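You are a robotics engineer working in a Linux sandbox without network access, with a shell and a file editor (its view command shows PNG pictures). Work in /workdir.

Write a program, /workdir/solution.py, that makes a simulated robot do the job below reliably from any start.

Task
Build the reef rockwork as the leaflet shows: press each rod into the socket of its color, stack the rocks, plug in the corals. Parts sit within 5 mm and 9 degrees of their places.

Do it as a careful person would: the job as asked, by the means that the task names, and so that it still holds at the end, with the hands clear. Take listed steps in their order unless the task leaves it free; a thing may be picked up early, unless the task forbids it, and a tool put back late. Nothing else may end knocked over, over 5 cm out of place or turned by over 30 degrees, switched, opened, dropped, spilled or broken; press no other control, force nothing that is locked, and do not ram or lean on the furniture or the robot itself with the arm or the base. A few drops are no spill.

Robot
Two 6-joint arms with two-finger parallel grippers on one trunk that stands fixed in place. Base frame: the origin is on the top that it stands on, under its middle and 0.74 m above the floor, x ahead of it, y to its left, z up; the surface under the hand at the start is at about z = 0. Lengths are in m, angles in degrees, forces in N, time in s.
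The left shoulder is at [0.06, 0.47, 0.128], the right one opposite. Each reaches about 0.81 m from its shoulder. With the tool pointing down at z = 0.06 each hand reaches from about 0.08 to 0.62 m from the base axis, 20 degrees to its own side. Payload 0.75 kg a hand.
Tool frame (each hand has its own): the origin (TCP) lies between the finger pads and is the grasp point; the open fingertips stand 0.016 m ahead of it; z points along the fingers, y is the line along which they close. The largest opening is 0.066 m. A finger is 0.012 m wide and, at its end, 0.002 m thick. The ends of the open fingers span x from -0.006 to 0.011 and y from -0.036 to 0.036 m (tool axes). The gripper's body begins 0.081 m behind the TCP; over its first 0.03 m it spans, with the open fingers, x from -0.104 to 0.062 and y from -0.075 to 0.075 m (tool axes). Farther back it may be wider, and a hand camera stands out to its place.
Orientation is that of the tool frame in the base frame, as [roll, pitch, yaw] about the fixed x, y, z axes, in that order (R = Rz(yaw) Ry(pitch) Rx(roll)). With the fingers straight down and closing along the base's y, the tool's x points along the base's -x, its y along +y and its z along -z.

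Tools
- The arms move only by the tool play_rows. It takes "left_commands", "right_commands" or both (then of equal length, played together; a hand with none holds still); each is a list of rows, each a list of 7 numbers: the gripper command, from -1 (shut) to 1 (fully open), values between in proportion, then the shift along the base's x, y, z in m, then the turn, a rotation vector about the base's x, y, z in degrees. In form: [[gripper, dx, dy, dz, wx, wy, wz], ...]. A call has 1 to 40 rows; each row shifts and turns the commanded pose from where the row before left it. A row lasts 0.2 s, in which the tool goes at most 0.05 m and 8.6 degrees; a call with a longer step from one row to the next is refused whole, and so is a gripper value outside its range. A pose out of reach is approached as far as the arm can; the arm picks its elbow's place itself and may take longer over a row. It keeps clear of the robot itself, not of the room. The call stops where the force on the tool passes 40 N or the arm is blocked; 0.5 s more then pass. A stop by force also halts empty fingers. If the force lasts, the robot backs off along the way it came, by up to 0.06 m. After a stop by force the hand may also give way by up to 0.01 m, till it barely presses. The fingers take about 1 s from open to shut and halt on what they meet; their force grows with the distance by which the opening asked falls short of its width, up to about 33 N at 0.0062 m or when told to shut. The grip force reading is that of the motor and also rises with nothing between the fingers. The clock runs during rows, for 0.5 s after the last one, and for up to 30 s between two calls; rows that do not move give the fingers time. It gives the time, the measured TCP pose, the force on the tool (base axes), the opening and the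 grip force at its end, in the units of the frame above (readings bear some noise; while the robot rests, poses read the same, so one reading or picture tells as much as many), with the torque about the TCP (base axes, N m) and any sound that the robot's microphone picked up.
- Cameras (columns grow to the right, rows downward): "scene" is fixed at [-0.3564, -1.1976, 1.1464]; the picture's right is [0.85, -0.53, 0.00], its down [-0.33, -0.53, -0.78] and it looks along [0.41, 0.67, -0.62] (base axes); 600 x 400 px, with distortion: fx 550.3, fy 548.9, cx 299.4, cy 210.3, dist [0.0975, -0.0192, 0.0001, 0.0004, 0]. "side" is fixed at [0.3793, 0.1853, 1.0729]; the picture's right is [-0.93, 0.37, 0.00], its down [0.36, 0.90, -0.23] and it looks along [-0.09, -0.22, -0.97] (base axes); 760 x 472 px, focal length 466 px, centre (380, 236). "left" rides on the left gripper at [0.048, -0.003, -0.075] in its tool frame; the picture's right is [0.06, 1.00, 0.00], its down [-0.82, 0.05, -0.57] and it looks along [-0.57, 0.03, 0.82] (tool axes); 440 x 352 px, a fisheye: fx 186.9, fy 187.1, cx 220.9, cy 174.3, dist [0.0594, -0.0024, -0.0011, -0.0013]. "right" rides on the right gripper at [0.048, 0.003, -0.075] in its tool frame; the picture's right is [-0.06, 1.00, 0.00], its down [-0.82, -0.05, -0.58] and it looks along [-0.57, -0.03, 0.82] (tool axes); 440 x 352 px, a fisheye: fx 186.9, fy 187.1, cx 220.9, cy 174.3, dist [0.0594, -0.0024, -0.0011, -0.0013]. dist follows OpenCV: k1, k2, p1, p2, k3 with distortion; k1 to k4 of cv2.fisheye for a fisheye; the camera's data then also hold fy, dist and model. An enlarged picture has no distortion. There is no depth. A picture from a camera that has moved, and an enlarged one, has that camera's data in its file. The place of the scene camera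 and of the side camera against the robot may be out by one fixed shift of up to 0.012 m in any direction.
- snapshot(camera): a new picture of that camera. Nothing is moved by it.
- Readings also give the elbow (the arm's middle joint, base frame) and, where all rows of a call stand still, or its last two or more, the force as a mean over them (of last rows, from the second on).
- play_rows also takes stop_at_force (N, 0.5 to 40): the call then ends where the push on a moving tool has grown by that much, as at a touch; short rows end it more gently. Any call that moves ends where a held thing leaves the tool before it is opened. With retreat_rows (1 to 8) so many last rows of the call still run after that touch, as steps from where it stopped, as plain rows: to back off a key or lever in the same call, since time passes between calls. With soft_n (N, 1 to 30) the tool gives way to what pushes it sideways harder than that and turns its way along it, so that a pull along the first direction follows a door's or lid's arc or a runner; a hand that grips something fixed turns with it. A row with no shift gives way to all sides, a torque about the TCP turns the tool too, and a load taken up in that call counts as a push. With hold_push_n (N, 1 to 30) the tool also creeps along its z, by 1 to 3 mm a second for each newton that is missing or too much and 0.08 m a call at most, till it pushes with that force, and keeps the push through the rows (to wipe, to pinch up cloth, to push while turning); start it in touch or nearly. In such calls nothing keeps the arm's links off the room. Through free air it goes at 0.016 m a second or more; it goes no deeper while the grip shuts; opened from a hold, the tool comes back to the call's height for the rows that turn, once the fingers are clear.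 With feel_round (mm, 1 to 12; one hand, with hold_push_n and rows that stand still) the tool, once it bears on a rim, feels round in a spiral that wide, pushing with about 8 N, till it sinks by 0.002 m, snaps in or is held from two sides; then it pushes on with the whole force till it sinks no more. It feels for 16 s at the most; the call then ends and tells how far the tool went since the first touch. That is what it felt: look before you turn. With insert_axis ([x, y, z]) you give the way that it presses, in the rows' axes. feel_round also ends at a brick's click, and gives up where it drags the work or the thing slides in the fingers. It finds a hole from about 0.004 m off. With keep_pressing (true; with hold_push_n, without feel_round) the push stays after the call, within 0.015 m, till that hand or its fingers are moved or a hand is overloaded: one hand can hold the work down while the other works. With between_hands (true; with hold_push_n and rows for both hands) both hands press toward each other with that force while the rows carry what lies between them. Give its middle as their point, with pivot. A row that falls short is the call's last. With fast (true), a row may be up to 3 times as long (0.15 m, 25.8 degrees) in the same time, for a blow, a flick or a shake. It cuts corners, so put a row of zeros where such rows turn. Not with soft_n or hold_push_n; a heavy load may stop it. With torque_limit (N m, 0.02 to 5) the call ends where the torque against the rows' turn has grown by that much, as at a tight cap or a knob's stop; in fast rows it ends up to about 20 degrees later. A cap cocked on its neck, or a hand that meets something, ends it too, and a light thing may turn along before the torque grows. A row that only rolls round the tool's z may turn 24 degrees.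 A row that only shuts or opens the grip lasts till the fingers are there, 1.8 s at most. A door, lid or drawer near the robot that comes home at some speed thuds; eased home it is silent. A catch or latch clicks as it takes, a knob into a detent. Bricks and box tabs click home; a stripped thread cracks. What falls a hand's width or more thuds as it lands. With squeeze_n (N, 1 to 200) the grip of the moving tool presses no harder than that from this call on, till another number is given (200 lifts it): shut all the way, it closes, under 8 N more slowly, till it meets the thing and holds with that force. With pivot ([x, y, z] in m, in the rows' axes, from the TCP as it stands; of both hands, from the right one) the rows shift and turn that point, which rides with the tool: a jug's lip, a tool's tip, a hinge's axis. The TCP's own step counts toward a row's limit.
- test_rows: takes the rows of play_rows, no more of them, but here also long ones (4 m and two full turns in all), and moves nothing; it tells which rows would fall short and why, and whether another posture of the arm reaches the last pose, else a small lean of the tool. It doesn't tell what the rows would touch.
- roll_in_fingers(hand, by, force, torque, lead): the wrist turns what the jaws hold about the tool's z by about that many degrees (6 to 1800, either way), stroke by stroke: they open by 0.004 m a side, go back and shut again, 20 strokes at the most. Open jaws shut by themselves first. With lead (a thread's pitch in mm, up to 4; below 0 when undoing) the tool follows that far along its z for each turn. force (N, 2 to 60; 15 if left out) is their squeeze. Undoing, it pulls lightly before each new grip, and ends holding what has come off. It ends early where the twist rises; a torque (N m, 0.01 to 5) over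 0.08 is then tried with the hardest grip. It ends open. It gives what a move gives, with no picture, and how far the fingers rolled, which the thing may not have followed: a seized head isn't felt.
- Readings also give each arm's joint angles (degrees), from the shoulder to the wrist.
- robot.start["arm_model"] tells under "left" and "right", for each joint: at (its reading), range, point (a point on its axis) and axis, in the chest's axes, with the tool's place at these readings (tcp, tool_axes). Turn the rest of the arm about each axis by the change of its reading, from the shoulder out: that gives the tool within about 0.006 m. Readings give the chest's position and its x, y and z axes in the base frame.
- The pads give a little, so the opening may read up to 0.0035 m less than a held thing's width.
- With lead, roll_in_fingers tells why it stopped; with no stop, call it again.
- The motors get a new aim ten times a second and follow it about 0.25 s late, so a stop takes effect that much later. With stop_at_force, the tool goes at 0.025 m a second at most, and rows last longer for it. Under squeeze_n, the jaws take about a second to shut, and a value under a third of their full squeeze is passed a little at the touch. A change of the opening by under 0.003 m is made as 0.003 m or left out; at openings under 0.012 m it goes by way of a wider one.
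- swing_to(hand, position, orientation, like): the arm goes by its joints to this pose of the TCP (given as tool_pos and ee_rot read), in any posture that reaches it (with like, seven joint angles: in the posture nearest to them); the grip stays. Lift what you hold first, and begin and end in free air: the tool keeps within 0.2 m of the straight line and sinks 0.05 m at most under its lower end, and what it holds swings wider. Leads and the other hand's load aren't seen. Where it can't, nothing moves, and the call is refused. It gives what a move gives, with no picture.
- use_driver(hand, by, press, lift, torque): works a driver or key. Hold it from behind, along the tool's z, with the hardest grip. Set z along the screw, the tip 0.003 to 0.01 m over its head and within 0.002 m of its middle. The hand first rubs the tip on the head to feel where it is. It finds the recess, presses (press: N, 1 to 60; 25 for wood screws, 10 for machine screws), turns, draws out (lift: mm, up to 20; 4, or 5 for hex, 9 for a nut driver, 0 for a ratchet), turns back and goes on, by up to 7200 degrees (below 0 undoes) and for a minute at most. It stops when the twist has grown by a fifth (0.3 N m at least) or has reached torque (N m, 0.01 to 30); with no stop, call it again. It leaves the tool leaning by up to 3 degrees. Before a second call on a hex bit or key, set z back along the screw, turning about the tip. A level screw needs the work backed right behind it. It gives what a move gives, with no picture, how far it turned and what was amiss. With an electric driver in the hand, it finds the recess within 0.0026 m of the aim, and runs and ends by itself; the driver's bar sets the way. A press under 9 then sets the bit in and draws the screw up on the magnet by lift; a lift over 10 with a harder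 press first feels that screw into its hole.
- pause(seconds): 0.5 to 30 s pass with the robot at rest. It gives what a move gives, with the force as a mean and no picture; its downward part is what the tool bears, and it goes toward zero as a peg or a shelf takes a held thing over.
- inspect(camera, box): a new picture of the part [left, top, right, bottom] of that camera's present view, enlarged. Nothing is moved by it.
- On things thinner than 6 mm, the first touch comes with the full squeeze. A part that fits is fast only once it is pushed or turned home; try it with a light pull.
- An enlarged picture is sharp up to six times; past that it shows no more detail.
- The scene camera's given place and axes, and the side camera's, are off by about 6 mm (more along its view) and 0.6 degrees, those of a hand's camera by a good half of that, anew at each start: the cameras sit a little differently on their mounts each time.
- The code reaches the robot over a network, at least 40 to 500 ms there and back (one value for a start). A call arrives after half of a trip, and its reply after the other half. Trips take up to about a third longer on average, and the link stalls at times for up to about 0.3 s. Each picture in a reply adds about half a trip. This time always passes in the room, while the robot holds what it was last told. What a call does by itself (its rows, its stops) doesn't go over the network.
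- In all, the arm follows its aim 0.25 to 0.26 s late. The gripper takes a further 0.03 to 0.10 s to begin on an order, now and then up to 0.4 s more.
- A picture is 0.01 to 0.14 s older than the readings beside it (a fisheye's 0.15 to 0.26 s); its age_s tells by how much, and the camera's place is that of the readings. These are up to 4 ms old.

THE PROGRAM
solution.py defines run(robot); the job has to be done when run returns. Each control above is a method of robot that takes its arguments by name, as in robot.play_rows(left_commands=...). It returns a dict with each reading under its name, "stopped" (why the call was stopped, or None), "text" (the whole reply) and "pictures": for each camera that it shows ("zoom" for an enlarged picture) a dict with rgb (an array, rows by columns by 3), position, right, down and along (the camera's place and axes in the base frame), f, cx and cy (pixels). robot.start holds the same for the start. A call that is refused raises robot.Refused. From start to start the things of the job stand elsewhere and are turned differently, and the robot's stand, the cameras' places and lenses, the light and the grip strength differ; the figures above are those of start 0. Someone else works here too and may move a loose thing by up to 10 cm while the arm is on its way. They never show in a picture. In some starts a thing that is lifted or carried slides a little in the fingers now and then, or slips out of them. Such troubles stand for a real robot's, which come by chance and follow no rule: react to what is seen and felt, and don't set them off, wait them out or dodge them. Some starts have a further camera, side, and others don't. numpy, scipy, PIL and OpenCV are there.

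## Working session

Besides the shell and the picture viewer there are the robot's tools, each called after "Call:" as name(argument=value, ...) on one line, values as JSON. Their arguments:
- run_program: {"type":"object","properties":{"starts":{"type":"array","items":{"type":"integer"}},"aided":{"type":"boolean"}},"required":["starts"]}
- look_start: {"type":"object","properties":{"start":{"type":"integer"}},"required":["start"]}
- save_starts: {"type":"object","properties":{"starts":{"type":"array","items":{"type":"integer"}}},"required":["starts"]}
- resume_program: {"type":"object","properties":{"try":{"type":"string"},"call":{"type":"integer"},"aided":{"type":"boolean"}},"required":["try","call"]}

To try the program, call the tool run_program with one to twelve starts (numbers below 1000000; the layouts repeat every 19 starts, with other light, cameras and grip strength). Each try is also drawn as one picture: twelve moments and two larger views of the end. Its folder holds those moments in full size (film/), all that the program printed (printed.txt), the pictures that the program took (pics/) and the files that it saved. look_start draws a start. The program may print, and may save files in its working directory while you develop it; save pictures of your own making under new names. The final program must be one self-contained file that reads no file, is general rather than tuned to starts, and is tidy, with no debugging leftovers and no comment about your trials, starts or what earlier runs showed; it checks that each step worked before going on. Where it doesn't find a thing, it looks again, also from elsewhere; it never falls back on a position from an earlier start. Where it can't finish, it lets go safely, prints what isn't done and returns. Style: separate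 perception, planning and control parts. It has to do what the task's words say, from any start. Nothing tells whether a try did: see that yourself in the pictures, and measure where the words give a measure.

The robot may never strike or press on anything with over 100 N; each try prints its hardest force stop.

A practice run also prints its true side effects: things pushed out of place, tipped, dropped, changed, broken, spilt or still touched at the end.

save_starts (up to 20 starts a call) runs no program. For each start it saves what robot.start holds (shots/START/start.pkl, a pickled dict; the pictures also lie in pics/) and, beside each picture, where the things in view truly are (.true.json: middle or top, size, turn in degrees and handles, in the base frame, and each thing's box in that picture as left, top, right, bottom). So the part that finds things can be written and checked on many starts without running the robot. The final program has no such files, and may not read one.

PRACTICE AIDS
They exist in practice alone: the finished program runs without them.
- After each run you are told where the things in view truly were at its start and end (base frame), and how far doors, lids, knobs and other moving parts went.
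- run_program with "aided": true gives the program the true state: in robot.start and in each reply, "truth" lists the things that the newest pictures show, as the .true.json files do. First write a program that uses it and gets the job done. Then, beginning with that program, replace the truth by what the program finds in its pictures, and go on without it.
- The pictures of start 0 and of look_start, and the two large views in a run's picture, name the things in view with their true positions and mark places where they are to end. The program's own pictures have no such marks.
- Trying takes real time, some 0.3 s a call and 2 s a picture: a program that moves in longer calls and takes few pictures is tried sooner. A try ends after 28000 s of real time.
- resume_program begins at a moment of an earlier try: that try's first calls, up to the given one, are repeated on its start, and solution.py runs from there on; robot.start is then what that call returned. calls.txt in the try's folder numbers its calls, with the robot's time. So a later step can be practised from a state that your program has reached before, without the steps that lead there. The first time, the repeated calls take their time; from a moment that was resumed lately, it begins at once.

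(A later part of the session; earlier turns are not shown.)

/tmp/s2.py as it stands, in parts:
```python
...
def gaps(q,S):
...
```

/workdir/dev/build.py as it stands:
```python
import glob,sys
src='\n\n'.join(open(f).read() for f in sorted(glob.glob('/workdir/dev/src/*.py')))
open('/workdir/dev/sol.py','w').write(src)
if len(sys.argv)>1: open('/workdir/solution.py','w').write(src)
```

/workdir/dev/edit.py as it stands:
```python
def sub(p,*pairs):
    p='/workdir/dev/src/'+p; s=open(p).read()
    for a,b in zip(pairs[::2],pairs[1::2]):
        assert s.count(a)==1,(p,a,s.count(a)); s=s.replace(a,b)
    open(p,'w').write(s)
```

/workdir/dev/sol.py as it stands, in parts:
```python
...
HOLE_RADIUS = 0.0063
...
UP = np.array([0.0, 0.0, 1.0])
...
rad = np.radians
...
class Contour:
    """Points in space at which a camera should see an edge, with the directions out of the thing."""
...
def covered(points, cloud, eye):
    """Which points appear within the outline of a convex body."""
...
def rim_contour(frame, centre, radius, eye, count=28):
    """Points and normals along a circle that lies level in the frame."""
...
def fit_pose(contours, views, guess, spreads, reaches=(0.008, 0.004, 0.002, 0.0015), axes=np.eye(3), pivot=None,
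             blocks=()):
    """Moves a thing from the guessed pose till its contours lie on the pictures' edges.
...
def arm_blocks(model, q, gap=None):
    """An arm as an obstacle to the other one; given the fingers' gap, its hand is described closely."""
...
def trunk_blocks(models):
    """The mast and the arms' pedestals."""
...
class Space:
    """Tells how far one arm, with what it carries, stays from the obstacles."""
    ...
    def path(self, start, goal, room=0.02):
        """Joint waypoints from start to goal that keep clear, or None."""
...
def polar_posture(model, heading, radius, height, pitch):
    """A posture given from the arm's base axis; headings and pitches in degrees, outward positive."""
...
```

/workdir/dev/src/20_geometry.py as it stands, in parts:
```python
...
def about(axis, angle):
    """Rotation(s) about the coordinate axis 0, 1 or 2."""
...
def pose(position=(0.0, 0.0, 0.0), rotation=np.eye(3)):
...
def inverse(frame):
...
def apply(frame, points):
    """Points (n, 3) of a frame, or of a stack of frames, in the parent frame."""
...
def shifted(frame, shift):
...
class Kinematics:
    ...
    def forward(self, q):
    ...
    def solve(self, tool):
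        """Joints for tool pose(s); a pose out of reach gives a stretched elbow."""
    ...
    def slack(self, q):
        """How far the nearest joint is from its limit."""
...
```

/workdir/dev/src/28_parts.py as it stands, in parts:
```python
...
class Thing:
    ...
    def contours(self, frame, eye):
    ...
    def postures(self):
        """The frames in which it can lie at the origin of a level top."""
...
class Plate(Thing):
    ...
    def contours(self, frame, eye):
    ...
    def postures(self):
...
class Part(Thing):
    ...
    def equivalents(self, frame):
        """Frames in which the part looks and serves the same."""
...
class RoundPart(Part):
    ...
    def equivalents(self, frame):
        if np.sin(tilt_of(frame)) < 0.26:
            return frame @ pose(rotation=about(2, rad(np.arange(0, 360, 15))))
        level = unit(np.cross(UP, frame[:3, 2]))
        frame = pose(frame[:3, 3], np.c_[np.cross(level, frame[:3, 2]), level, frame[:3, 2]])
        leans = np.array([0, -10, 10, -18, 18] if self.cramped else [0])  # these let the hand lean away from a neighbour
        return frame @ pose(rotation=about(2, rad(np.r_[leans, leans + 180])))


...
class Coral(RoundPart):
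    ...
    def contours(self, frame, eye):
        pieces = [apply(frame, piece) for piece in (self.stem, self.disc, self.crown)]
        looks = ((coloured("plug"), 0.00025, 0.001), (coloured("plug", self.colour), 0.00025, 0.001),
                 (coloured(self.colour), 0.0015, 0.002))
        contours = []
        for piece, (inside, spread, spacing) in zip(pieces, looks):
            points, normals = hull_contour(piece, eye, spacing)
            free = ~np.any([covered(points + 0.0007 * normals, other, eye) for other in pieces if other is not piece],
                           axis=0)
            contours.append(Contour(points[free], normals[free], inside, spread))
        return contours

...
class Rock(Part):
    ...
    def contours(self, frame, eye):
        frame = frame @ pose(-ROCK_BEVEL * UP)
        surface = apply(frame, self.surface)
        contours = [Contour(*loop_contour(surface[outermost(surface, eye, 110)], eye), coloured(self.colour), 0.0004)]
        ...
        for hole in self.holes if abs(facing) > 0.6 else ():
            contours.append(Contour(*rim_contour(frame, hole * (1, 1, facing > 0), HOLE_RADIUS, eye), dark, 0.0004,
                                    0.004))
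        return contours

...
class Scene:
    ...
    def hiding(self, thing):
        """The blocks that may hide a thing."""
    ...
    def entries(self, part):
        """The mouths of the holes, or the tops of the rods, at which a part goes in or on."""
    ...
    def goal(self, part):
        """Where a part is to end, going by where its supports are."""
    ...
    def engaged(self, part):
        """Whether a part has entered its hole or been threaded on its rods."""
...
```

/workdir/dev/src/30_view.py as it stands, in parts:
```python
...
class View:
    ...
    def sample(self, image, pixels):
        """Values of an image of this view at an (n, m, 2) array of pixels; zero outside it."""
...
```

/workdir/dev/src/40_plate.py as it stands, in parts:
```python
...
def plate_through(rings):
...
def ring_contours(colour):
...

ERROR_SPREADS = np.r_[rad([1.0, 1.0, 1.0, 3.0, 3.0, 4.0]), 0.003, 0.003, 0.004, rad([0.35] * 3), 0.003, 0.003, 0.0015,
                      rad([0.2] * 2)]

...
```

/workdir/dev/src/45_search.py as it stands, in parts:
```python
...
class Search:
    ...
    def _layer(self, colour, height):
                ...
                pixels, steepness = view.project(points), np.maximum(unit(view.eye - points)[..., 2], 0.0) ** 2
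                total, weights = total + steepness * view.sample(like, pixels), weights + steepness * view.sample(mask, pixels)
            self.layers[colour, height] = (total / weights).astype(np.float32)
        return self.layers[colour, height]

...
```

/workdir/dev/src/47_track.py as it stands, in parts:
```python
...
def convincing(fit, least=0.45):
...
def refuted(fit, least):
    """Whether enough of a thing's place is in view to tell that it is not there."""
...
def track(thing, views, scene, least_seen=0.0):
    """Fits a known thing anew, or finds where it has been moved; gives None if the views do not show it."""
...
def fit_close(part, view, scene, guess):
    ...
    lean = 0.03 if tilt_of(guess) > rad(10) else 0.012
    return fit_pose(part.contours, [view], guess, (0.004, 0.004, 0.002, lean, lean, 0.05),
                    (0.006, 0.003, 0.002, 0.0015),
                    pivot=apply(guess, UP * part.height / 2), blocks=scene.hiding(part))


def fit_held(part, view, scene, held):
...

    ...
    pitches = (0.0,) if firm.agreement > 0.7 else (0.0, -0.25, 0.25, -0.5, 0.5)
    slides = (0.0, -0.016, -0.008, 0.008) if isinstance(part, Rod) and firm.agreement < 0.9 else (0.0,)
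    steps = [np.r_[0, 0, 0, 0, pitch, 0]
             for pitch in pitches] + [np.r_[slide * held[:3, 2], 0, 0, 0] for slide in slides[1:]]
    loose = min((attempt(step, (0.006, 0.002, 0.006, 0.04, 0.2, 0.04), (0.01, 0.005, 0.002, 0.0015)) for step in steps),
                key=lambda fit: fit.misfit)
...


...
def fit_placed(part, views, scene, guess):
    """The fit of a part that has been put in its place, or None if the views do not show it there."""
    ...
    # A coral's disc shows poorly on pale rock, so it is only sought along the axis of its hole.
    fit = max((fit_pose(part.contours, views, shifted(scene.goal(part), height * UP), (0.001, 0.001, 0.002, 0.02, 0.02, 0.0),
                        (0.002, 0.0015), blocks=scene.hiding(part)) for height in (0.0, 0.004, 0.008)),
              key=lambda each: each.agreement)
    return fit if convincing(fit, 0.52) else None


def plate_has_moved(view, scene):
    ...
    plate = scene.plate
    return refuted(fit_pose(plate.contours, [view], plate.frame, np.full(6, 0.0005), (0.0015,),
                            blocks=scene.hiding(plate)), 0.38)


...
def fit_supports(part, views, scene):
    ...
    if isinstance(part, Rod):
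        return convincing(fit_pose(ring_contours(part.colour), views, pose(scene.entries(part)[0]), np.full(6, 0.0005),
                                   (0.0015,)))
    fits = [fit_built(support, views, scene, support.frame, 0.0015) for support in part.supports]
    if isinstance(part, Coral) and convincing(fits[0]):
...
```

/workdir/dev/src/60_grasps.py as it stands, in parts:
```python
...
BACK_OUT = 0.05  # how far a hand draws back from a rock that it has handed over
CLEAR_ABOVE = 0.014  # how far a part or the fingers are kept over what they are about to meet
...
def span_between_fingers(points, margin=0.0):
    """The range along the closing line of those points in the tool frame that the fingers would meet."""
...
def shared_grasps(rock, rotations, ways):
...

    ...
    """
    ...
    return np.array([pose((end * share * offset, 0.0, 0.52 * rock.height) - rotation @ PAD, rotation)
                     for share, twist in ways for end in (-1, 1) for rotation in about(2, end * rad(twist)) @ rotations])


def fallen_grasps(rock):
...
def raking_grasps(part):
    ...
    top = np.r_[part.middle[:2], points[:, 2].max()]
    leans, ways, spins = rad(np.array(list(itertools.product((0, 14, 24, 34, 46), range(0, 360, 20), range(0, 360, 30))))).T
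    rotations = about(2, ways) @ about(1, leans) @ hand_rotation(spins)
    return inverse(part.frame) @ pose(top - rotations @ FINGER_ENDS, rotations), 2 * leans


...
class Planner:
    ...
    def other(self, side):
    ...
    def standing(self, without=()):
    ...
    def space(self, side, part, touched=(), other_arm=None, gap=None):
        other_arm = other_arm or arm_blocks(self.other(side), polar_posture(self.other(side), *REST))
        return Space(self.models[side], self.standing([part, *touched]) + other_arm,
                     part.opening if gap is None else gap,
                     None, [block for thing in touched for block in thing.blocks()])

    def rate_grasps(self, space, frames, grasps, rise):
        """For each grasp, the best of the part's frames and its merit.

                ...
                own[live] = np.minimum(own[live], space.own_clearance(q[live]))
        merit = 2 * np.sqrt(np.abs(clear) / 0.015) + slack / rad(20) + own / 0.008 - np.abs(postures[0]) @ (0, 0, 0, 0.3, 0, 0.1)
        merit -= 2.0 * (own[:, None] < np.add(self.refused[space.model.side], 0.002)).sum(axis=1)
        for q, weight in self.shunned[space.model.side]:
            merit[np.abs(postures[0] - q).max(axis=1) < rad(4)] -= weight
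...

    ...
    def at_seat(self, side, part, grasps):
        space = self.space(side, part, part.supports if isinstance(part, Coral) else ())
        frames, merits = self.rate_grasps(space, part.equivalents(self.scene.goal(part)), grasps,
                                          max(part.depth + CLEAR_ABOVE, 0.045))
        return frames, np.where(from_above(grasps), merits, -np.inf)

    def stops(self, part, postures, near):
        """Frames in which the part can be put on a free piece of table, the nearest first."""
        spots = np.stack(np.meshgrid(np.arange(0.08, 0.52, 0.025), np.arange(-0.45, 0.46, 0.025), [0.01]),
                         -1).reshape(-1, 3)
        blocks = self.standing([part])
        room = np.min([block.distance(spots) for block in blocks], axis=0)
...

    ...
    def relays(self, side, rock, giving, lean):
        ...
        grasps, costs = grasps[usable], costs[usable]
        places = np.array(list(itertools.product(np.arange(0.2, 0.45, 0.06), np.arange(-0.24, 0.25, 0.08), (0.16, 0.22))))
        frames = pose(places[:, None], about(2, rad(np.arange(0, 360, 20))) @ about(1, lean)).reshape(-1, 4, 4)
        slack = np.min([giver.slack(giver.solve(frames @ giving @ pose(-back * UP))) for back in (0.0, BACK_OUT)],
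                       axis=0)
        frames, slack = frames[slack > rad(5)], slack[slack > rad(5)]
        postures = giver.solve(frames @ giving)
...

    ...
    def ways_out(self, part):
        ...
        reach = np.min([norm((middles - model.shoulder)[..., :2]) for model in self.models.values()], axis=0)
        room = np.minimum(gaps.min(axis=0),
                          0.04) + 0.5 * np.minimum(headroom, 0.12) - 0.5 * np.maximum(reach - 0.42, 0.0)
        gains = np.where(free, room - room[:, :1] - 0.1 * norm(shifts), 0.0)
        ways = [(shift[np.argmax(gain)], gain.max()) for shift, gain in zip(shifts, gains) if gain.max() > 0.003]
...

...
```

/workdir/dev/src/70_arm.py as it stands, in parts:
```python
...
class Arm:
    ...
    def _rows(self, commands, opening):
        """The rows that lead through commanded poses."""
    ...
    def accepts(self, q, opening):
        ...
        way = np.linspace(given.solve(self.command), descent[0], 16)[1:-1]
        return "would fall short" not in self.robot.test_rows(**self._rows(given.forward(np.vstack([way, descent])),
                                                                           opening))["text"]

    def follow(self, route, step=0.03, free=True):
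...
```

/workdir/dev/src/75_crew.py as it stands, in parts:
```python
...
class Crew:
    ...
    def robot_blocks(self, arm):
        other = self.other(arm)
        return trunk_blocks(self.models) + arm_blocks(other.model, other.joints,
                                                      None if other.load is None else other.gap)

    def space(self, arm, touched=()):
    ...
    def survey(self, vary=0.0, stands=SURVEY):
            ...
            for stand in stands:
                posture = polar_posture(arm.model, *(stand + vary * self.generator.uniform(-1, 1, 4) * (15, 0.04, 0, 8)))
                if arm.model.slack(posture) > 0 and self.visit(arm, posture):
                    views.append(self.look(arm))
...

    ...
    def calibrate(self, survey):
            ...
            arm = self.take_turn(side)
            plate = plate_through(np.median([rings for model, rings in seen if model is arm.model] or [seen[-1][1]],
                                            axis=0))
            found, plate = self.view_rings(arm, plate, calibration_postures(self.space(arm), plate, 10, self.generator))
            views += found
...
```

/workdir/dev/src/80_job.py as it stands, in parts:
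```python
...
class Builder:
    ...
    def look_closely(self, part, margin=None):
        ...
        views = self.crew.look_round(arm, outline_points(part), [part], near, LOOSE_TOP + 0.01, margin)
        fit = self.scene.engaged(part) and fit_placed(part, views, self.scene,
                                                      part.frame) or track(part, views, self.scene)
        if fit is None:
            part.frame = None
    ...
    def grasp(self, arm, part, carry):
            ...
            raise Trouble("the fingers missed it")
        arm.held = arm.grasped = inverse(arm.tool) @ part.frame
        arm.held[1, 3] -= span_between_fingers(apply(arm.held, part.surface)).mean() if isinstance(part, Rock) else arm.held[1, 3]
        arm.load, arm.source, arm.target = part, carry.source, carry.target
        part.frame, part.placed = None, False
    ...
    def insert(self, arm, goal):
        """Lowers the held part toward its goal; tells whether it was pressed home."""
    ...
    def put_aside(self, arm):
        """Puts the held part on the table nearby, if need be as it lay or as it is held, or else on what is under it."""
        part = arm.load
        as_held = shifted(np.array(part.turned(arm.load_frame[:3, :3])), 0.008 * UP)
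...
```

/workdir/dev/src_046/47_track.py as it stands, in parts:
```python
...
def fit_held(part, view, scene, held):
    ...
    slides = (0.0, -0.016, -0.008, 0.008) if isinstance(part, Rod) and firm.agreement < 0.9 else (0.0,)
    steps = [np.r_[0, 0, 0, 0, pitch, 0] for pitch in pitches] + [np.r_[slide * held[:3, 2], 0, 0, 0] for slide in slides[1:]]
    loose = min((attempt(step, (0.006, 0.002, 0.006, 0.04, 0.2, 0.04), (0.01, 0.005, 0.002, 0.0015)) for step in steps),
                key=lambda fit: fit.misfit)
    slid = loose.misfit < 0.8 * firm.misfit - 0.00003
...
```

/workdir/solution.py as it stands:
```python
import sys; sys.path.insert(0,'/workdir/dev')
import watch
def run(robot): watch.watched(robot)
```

```bash
cd /workdir && cat > /tmp/e.py <<'E'
import sys; sys.path.insert(0,'/workdir/dev')
from edit import sub
sub('28_parts.py',
'''        leans = np.array([0, -10, 10, -18, 18] if self.cramped else [0])  # these let the hand lean away from a neighbour
''','''        leans = np.array([0, -10, 10, -18, 18] if self.cramped else [0])  # to lean the hand away from a neighbour
''',
'''            free = ~np.any([covered(points + 0.0007 * normals, other, eye) for other in pieces if other is not piece],
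                           axis=0)
''','''            outside = points + 0.0007 * normals
            free = ~np.any([covered(outside, other, eye) for other in pieces if other is not piece], axis=0)
''',
'''            contours.append(Contour(*rim_contour(frame, hole * (1, 1, facing > 0), HOLE_RADIUS, eye), dark, 0.0004,
                                    0.004))
''','''            rim = rim_contour(frame, hole * (1, 1, facing > 0), HOLE_RADIUS, eye)
            contours.append(Contour(*rim, dark, 0.0004, 0.004))
''')
sub('40_plate.py',
'''ERROR_SPREADS = np.r_[rad([1.0, 1.0, 1.0, 3.0, 3.0, 4.0]), 0.003, 0.003, 0.004, rad([0.35] * 3), 0.003, 0.003, 0.0015,
                      rad([0.2] * 2)]''','''ERROR_SPREADS = np.r_[rad([1.0, 1.0, 1.0, 3.0, 3.0, 4.0]),     # the joints' offsets
                      0.003, 0.003, 0.004, rad([0.35] * 3),    # the camera's mount
                      0.003, 0.003, 0.0015, rad([0.2] * 2)]    # the arm's base''')
sub('45_search.py',
'''                total, weights = total + steepness * view.sample(like, pixels), weights + steepness * view.sample(mask, pixels)
''','''                total = total + steepness * view.sample(like, pixels)
                weights = weights + steepness * view.sample(mask, pixels)
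''')
sub('47_track.py',
'''    return fit_pose(part.contours, [view], guess, (0.004, 0.004, 0.002, lean, lean, 0.05),
                    (0.006, 0.003, 0.002, 0.0015),
''','''    spreads = (0.004, 0.004, 0.002, lean, lean, 0.05)
    return fit_pose(part.contours, [view], guess, spreads, (0.006, 0.003, 0.002, 0.0015),
''',
'''    steps = [np.r_[0, 0, 0, 0, pitch, 0]
             for pitch in pitches] + [np.r_[slide * held[:3, 2], 0, 0, 0] for slide in slides[1:]]
''','''    steps = [np.r_[0, 0, 0, 0, pitch, 0] for pitch in pitches]
    steps += [np.r_[slide * held[:3, 2], 0, 0, 0] for slide in slides]
''',
'''    slides = (0.0, -0.016, -0.008, 0.008) if isinstance(part, Rod) and firm.agreement < 0.9 else (0.0,)
''','''    slides = (-0.016, -0.008, 0.008) if isinstance(part, Rod) and firm.agreement < 0.9 else ()
''',
'''    fit = max((fit_pose(part.contours, views, shifted(scene.goal(part), height * UP), (0.001, 0.001, 0.002, 0.02, 0.02, 0.0),
                        (0.002, 0.0015), blocks=scene.hiding(part)) for height in (0.0, 0.004, 0.008)),
              key=lambda each: each.agreement)
''','''    spreads, guesses = (0.001, 0.001, 0.002, 0.02, 0.02, 0.0), (shifted(scene.goal(part), z * UP) for z in (0.0, 0.004, 0.008))
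    fit = max((fit_pose(part.contours, views, frame, spreads, (0.002, 0.0015), blocks=scene.hiding(part))
               for frame in guesses), key=lambda each: each.agreement)
''',
'''    spreads, guesses = (0.001, 0.001, 0.002, 0.02, 0.02, 0.0), (shifted(scene.goal(part), z * UP) for z in (0.0, 0.004, 0.008))
''','''    spreads = (0.001, 0.001, 0.002, 0.02, 0.02, 0.0)
    guesses = [shifted(scene.goal(part), height * UP) for height in (0.0, 0.004, 0.008)]
''',
'''    return refuted(fit_pose(plate.contours, [view], plate.frame, np.full(6, 0.0005), (0.0015,),
                            blocks=scene.hiding(plate)), 0.38)
''','''    fit = fit_pose(plate.contours, [view], plate.frame, np.full(6, 0.0005), (0.0015,), blocks=scene.hiding(plate))
    return refuted(fit, 0.38)
''',
'''        return convincing(fit_pose(ring_contours(part.colour), views, pose(scene.entries(part)[0]), np.full(6, 0.0005),
                                   (0.0015,)))
''','''        ring = pose(scene.entries(part)[0])
        return convincing(fit_pose(ring_contours(part.colour), views, ring, np.full(6, 0.0005), (0.0015,)))
''')
sub('60_grasps.py',
'''                     for share, twist in ways for end in (-1, 1) for rotation in about(2, end * rad(twist)) @ rotations])
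''','''                     for share, twist in ways for end in (-1, 1)
                     for rotation in about(2, end * rad(twist)) @ rotations])
''',
'''    leans, ways, spins = rad(np.array(list(itertools.product((0, 14, 24, 34, 46), range(0, 360, 20), range(0, 360, 30))))).T
''','''    leans, ways, spins = rad(list(itertools.product((0, 14, 24, 34, 46), range(0, 360, 20), range(0, 360, 30)))).T
''',
'''        merit = 2 * np.sqrt(np.abs(clear) / 0.015) + slack / rad(20) + own / 0.008 - np.abs(postures[0]) @ (0, 0, 0, 0.3, 0, 0.1)
''','''        merit = 2 * np.sqrt(np.abs(clear) / 0.015) + slack / rad(20) + own / 0.008
        merit -= np.abs(postures[0]) @ (0, 0, 0, 0.3, 0, 0.1)
''',
'''        places = np.array(list(itertools.product(np.arange(0.2, 0.45, 0.06), np.arange(-0.24, 0.25, 0.08), (0.16, 0.22))))
''','''        places = itertools.product(np.arange(0.2, 0.45, 0.06), np.arange(-0.24, 0.25, 0.08), (0.16, 0.22))
''',
'''        frames = pose(places[:, None], about(2, rad(np.arange(0, 360, 20))) @ about(1, lean)).reshape(-1, 4, 4)
''','''        rotations = about(2, rad(np.arange(0, 360, 20))) @ about(1, lean)
        frames = pose(np.array(list(places))[:, None], rotations).reshape(-1, 4, 4)
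''',
'''        return Space(self.models[side], self.standing([part, *touched]) + other_arm,
                     part.opening if gap is None else gap,
''','''        gap = part.opening if gap is None else gap
        return Space(self.models[side], self.standing([part, *touched]) + other_arm, gap,
''',
'''        frames, merits = self.rate_grasps(space, part.equivalents(self.scene.goal(part)), grasps,
                                          max(part.depth + CLEAR_ABOVE, 0.045))
''','''        rise = max(part.depth + CLEAR_ABOVE, 0.045)
        frames, merits = self.rate_grasps(space, part.equivalents(self.scene.goal(part)), grasps, rise)
''',
'''        spots = np.stack(np.meshgrid(np.arange(0.08, 0.52, 0.025), np.arange(-0.45, 0.46, 0.025), [0.01]),
                         -1).reshape(-1, 3)
''','''        grid = np.meshgrid(np.arange(0.08, 0.52, 0.025), np.arange(-0.45, 0.46, 0.025), [0.01])
        spots = np.stack(grid, -1).reshape(-1, 3)
''',
'''        slack = np.min([giver.slack(giver.solve(frames @ giving @ pose(-back * UP))) for back in (0.0, BACK_OUT)],
                       axis=0)
''','''        slack = np.minimum(*(giver.slack(giver.solve(frames @ giving @ pose(-back * UP))) for back in (0.0, BACK_OUT)))
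''',
'''        room = np.minimum(gaps.min(axis=0),
                          0.04) + 0.5 * np.minimum(headroom, 0.12) - 0.5 * np.maximum(reach - 0.42, 0.0)
''','''        room = np.minimum(gaps.min(axis=0), 0.04) + 0.5 * (np.minimum(headroom, 0.12) - np.maximum(reach - 0.42, 0.0))
''')
sub('70_arm.py',
'''        return "would fall short" not in self.robot.test_rows(**self._rows(given.forward(np.vstack([way, descent])),
                                                                           opening))["text"]
''','''        rows = self._rows(given.forward(np.vstack([way, descent])), opening)
        return "would fall short" not in self.robot.test_rows(**rows)["text"]
''')
sub('75_crew.py',
'''        return trunk_blocks(self.models) + arm_blocks(other.model, other.joints,
                                                      None if other.load is None else other.gap)
''','''        gap = None if other.load is None else other.gap
        return trunk_blocks(self.models) + arm_blocks(other.model, other.joints, gap)
''',
'''                posture = polar_posture(arm.model, *(stand + vary * self.generator.uniform(-1, 1, 4) * (15, 0.04, 0, 8)))
''','''                change = vary * self.generator.uniform(-1, 1, 4) * (15, 0.04, 0, 8)
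                posture = polar_posture(arm.model, *(stand + change))
''',
'''            plate = plate_through(np.median([rings for model, rings in seen if model is arm.model] or [seen[-1][1]],
                                            axis=0))
''','''            own = [rings for model, rings in seen if model is arm.model]
            plate = plate_through(np.median(own or [seen[-1][1]], axis=0))
''')
sub('80_job.py',
'''        fit = self.scene.engaged(part) and fit_placed(part, views, self.scene,
                                                      part.frame) or track(part, views, self.scene)
''','''        fit = fit_placed(part, views, self.scene, part.frame) if self.scene.engaged(part) else None
        fit = fit or track(part, views, self.scene)
''',
'''        arm.held = arm.grasped = inverse(arm.tool) @ part.frame
        arm.held[1, 3] -= span_between_fingers(apply(arm.held, part.surface)).mean() if isinstance(part, Rock) else arm.held[1, 3]
''','''        held = inverse(arm.tool) @ part.frame
        off_centre = span_between_fingers(apply(held, part.surface)).mean() if isinstance(part, Rock) else held[1, 3]
        arm.held = arm.grasped = shifted(held, (0.0, -off_centre, 0.0))
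''',
'''        """Puts the held part on the table nearby, if need be as it lay or as it is held, or else on what is under it."""
''','''        """Puts the held part on the table nearby, if need be as it lay or is held, or else on what is under it."""
''')
E
python3 /tmp/e.py && python3 dev/build.py && grep -n '.\{121,\}' dev/src/*.py | cut -c9-200; cat dev/src/30_view.py dev/src/40_plate.py dev/src/45_search.py
```

```text
# =============================================================================
# Perception: pictures and colours
# =============================================================================

def tones_of(rgb):
    logs = np.log(np.asarray(rgb, np.float32) + 3.0)
    return np.stack([logs[..., 0] - logs[..., 1], logs[..., 2] - logs[..., 1], logs.mean(axis=-1)], axis=-1)


def tone_distance(tones, colour):
    """Squared distance from a colour, in its own spreads; shade and gloss change its saturation."""
    hue, brightness = np.float32(TONES[colour][:2]), TONES[colour][2]
    strength = np.clip(tones[..., :2] @ hue / (hue @ hue), 0.6, 1.7)
    spread = 0.04 + 0.1 * norm(hue) * strength
    return ((((tones[..., :2] - strength[..., None] * hue) ** 2).sum(axis=-1)) / spread ** 2
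            + ((tones[..., 2] - brightness) / 0.5) ** 2)


def likeness(tones, *colours):
    """From 0 to 1: how much more the tones look like one of the colours than like anything else."""
    own = sum(np.exp(-0.5 * tone_distance(tones, colour)) for colour in colours)
    rival = 0.0 if "table" in colours else np.exp(-0.5 * tone_distance(tones, "table"))
    return own / (own + rival + 0.01)


class View:
    """A hand camera's picture together with the arm's posture."""

    def __init__(self, picture, model, gap, screens=(), load=None):
        """The screens are blocks that were in the way; the load is a cloud of points in the tool frame."""
        self.rgb, self.lens, self.model = picture["rgb"], Lens(picture), model
        self.gap, self.screens, self.load = gap, screens, load
        self.motors = model.given.solve(camera_of(picture) @ inverse(model.given_mount))

    @property
    def camera(self):
        return self.model.camera(self.motors)

    @property
    def eye(self):
        return self.camera[:3, 3]

    @property
    def tool(self):
        return self.model.forward(self.motors + self.model.offsets)

    @cached_property
    def tones(self):
        return tones_of(cv2.GaussianBlur(self.rgb, (0, 0), 0.6)) + self.model.cast

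    @cached_property
    def clear(self):
        return self.model.clear_pixels(self.lens, self.gap, self.load)

    def silhouette(self, clouds):
        return self.lens.silhouette([apply(inverse(self.camera), cloud) for cloud in clouds])

    def project(self, points):
        return self.lens.project(apply(inverse(self.camera), points))

    def grain(self, point):
        """The size of a pixel at a point."""
        return norm(point - self.eye) / self.lens.focal[0]

    def rays(self, pixels):
        return self.lens.rays(pixels) @ self.camera[:3, :3].T

    def on_level(self, pixels, height):
        """Where the pixels' rays meet a horizontal plane."""
        rays = self.rays(pixels)
        return self.eye + rays * ((height - self.eye[2]) / np.minimum(rays[..., 2:], -1e-3))

    def sample(self, image, pixels):
        """Values of an image of this view at an (n, m, 2) array of pixels; zero outside it."""
        pixels = np.clip(pixels - 0.5, -9, 9999).astype(np.float32)
        return cv2.remap(np.asarray(image, np.float32), pixels, None, cv2.INTER_LINEAR)

    def shows(self, pixels):
        return self.sample(self.clear, pixels) > 0.99


def colour_cast(views):
    """What brings the table's tone in one camera's pictures to its reference."""
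    spots = np.stack(np.meshgrid(np.arange(0.1, 0.45, 0.01), np.arange(-0.55, 0.55, 0.01), [0.0]), -1)[:, :, 0]
    tones = []
    for view in views:
        pixels = view.project(spots)
        steep = norm(spots[..., :2] - view.eye[:2]) < 0.8 * view.eye[2]
        tones.append(tones_of(view.sample(view.rgb, pixels))[view.shows(pixels) & steep])
    tones = np.vstack(tones)
    greener = tones[:, :2].sum(axis=1) < np.percentile(tones[:, :2].sum(axis=1), 75)
    return np.float32(TONES["table"] - np.median(tones[greener], axis=0))
# =============================================================================
# Perception: the plate's rings, and the arms' calibration against them
# =============================================================================

def ring_spots(view, colour):
    """Points at the plate's height where the picture shows a ring-sized spot of this colour."""
    mask = ((likeness(view.tones, colour) > 0.5) & (view.clear > 0)).astype(np.uint8)
    spots = []
    for outline in cv2.findContours(mask, cv2.RETR_EXTERNAL, cv2.CHAIN_APPROX_NONE)[0]:
        if len(outline) >= 8:
            points = view.on_level(outline[:, 0] + 0.5, PLATE_SIZE[2])
            radii = norm(points - points.mean(axis=0))
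            if 0.6 < radii.mean() / RING_RADIUS < 1.5 and radii.std() < 0.25 * radii.mean():
                spots.append(points.mean(axis=0))
    return spots


def find_rings(view):
    """The three rings' places, if the picture shows them in a row at the right distances."""
    best, found = 0.02, None
    for spots in itertools.product(*(ring_spots(view, colour) for colour in SOCKET_X)):
        misfit = norm(apply(plate_through(np.array(spots)), SOCKETS) - spots).max()
        if misfit < best:
            best, found = misfit, np.array(spots)
    return found


def plate_through(rings):
    yaw = heading_of(rings[-1] - rings[0])
    return flat_pose(*(rings.mean(axis=0) - about(2, yaw) @ SOCKETS.mean(axis=0))[:2], yaw)


def ring_contour(frame, centre, colour, eye):
    return Contour(*rim_contour(frame, centre, RING_RADIUS, eye), coloured(colour), 0.0002, 0.004)


def ring_contours(colour):
    return lambda frame, eye: [ring_contour(frame, np.zeros(3), colour, eye)]


def ring_sightings(view, rings):
    """For each ring that is seen well near its expected place: the view, its number and its direction."""
    sightings = []
    for index, colour in enumerate(SOCKET_X if rings is not None else ()):
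        if view.shows(view.project(rings[None, None, index])).all():
            fit = fit_pose(ring_contours(colour), [view], pose(rings[index]), (0.01, 0.01, 0.01, 0, 0, 0),
                           (0.004, 0.004, 0.002))
            if fit.agreement > 0.7 and fit.seen > 0.7:
                sightings.append((view, index, unit(apply(inverse(view.camera), fit.frame[:3, 3]))))
    return sightings


ERROR_SPREADS = np.r_[rad([1.0, 1.0, 1.0, 3.0, 3.0, 4.0]),     # the joints' offsets
                      0.003, 0.003, 0.004, rad([0.35] * 3),    # the camera's mount
                      0.003, 0.003, 0.0015, rad([0.2] * 2)]    # the arm's base


def calibrate(models, sightings, plate):
    """Finds both arms' errors and the plate's pose; returns that and each sighting's miss, in its spreads."""
    groups = []
    for model in models:
        views, indices, rays = zip(*(sighting for sighting in sightings if sighting[0].model is model))
        spreads = np.array([max(0.0004, 0.45 * view.grain(plate[:3, 3])) for view in views])
        groups.append((np.array([view.motors for view in views]), np.array(indices), np.array(rays), spreads))

    def misses(state):
        sockets, result = apply(flat_pose(*state[-3:]), SOCKETS), []
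        for model, errors, (motors, indices, rays, spreads) in zip(models, np.split(state[:-3], 2), groups):
            cameras = model.camera(motors, errors)
            local = np.einsum("nji,nj->ni", cameras[:, :3, :3], sockets[indices] - cameras[:, :3, 3])
            result.append(np.cross(local, rays) / spreads[:, None])
        return np.vstack(result)

    state = np.r_[models[0].errors, models[1].errors, plate[:2, 3], heading_of(plate[:3, 0])]
    state = least_squares(lambda x: np.r_[misses(x).ravel(), x[:-3] / np.tile(ERROR_SPREADS, 2)],
                          state, loss="soft_l1", x_scale="jac").x
    models[0].errors, models[1].errors = np.split(state[:-3], 2)
    return flat_pose(*state[-3:]), norm(misses(state))


def calibrate_on_views(models, views, survey, plate):
    """Calibrates on the views that show all three rings, then on every ring in sight, also in the survey.

    Returns the plate's pose, or None if the views are too few or disagree. The last view is
    to be the first arm's again: it tells whether the plate has stayed in its place.
    """
    for pictures, expected, least in ((views, find_rings, 9), (survey + views, lambda _: apply(plate, SOCKETS), 20)):
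        sightings = [sighting for view in pictures for sighting in ring_sightings(view, expected(view))]
        if min(sum(view.model is model for view, _, _ in sightings) for model in models) < least:
            return None
        plate, misses = calibrate(models, sightings, plate)
    last = [miss for miss, (view, _, _) in zip(misses, sightings) if view is views[-1]]
    return plate if np.percentile(misses, 85) < 3 and min(last, default=np.inf) < 3 else None
# =============================================================================
# Perception: searching the table for a thing
# =============================================================================

TABLE_AREA = ((-0.12, -0.72), (0.82, 0.72))
WIDE_AREA = ((-0.15, -0.92), (0.82, 0.92))  # a part that has fallen may roll so far


def area_round(thing, frame, margin):
    middle, half = apply(frame, UP * thing.height / 2)[:2], thing.size.max() / 2 + margin
    return middle - half, middle + half


def section(cloud, height):
    """Points that span the level cut through a convex body."""
    low, high = cloud[cloud[:, 2] <= height, None], cloud[None, cloud[:, 2] > height]
    return (low + (high - low) * (height - low[..., 2:]) / (high - low)[..., 2:]).reshape(-1, 3)[:, :2]


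def contrast_kernel(points, cell):
    """Takes the mean within the points' hull less the mean of a band round it."""
    half = int((np.abs(points).max() + 0.014) / cell) + 1
    inner = np.zeros((2 * half + 1, 2 * half + 1), np.uint8)
    cv2.fillConvexPoly(inner, cv2.convexHull(((points[:, ::-1] / cell + half) * 16).astype(np.int32)), 1, shift=4)
    away = cv2.distanceTransform(1 - inner, cv2.DIST_L2, 5) * cell
    band = (away > 0.003) & (away < 0.013)
    return (inner / inner.sum() - band / band.sum()).astype(np.float32)


class Search:
    """Lays several views onto level planes over an area, and finds where they agree on a thing."""

    def __init__(self, thing, views, scene, area=TABLE_AREA):
        self.thing, self.views, self.layers, self.likes = thing, views, {}, {}
        self.cell = 0.004 if np.ptp(area, axis=0).max() > 0.3 else 0.002
        axes = [np.arange(low, high, self.cell) for low, high in zip(*area)]
        self.grid = np.stack(np.meshgrid(*axes, [0.0], indexing="ij"), axis=-1)[:, :, 0]
        if isinstance(thing, Part):
            self.grid[..., 2] = scene.ground(self.grid)
        self.unexplained = [self._unexplained(view, scene.known([thing])) for view in views]

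    def _unexplained(self, view, others):
        """Mask of the pixels that show neither the robot nor a known thing that might be mistaken."""
        clouds = [block.corners() for block in view.screens]
        clouds += [apply(other.frame, other.cloud) for other in others if isinstance(other, Leaflet)]
        clouds += [apply(other.frame, cloud) for other in others for cloud, colour in other.patches()
                   if np.abs(np.subtract(TONES[colour], TONES[self.thing.colour])[:2]).max() < 0.2]
        return view.clear * (1 - cv2.dilate(view.silhouette(clouds), None, iterations=2))

    def _layer(self, colour, height):
        """How much the plane at this height shows the colour, on average over the views."""
        if colour not in self.likes:
            self.likes[colour] = [likeness(view.tones, colour) * mask
                                  for view, mask in zip(self.views, self.unexplained)]
        if (colour, height) not in self.layers:
            points, total, weights = self.grid + height * UP, 0.1 * 0.15, 0.15
            for view, like, mask in zip(self.views, self.likes[colour], self.unexplained):
                pixels, steepness = view.project(points), np.maximum(unit(view.eye - points)[..., 2], 0.0) ** 2
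                total = total + steepness * view.sample(like, pixels)
                weights = weights + steepness * view.sample(mask, pixels)
            self.layers[colour, height] = (total / weights).astype(np.float32)
        return self.layers[colour, height]

    def _scores(self, posture):
        total, weights = 0.0, 0.0
        for cloud, colour in self.thing.patches():
            cloud = apply(posture, cloud)
            low, span = cloud[:, 2].min(), np.ptp(cloud[:, 2])
            shares = (0.5,) if span < 0.012 else (0.25, 0.9) if span < 0.06 else (0.35, 0.65, 0.95)
            weight = (1.0 if colour == self.thing.colour else 0.35) / len(shares)
            for height in low + span * np.array(shares):
                layer = self._layer(colour, round(height, 3))
                total += weight * cv2.filter2D(layer, -1, contrast_kernel(section(cloud, height), self.cell),
                                               borderType=cv2.BORDER_REPLICATE)
                weights += weight
        return total / weights

    def proposals(self, postures, places, turns):
        """Scores and frames: the best few places, each with its best few distinct postures."""
        scores = np.array([self._scores(posture) for posture in postures])
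        rim = int(self.thing.size[:2].min() / 2 / self.cell) + 1
        scores[:, :rim] = scores[:, -rim:] = scores[:, :, :rim] = scores[:, :, -rim:] = -1.0
        found, least = [], max(0.7 * scores.max(), 0.12)
        for _ in range(places):
            peak = self.grid[np.unravel_index(np.argmax(scores.max(axis=0)), scores.shape[1:])]
            near, here = norm(self.grid - peak) < 0.03, []
            local = scores[:, near]
            for index in np.argsort(-local.max(axis=1)):
                frame = shifted(postures[index], self.grid[near][np.argmax(local[index])])
                if local[index].max() > least and len(here) < turns and all(
                        norm(difference(frame, other)[3:]) > rad(25) for _, other in here):
                    here.append((local[index].max(), frame))
            found += here
            scores[:, near] = -1.0
        return found


def fit_thing(thing, views, scene, guess):
    """Fits a thing that rests near the guessed pose, in the few views that show it best."""
    points = apply(guess, thing.cloud)
    middle = points.mean(axis=0)
    worth = [(view.shows(view.project(points[None])).mean() + 0.01) * unit(view.eye - middle)[2] / view.grain(middle)
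             for view in views]
    views = [views[index] for index in np.argsort(worth)[::-1][:4]]
    lean = 0.15 if tilt_of(guess) > rad(10) else 0.04 if isinstance(thing, Rod) else 0.012
    spreads = (0.01, 0.01, 0.0, 0.0, 0.0, 0.1) if thing is scene.plate else (0.01, 0.01, 0.003, lean, lean, 0.3)
    spreads = (0.01, 0.01, 0.001, 0.0, 0.0, 0.3) if isinstance(thing, Holder) else spreads
    return fit_pose(thing.contours, views, guess, spreads, pivot=middle, blocks=scene.hiding(thing))


def right_way_round(thing, views, scene, fit):
    """The best of a fit and the fits of the thing turned round or over."""
    if fit.agreement > 0.9 or fit.agreement < 0.25:
        return fit
    fits = [fit] + [fit_thing(thing, views, scene, frame) for frame in thing.lookalikes(fit.frame)]
    return max(fits, key=lambda each: each.agreement + 0.04 * (each is fit) + 0.04 * each.frame[2, 2])


def best_fit(thing, views, scene, area, postures, places, turns):
    best, result = 0.0, None
    for score, frame in Search(thing, views, scene, area).proposals(postures, places, turns):
        fit = fit_thing(thing, views, scene, frame)
        merit = fit.agreement * (score + 0.5) * np.clip(fit.seen / 0.15 - 1, 0.0, 1.0)
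        if merit > best:
            best, result = merit, fit
    return result and right_way_round(thing, views, scene, result)


def locate(thing, views, scene, area=TABLE_AREA):
    """The best fit of the thing within an area, or None if nothing there looks like it."""
    fit = best_fit(thing, views, scene, area, thing.postures(), 3, 2)
    if fit is not None and fit.agreement < 0.75 and thing.rare_postures():
        rare = best_fit(thing, views, scene, area_round(thing, fit.frame, 0.04), thing.rare_postures(), 1, 16)
        if rare is not None and rare.agreement > fit.agreement + 0.1:
            return rare
    return fit
```

```bash
cd /workdir && python3 dev/build.py x && python3 -c "import solution; print('ok')" && wc solution.py && cp solution.py dev/final_047.py
```

```text
ok
  2780  15720 140163 solution.py
```

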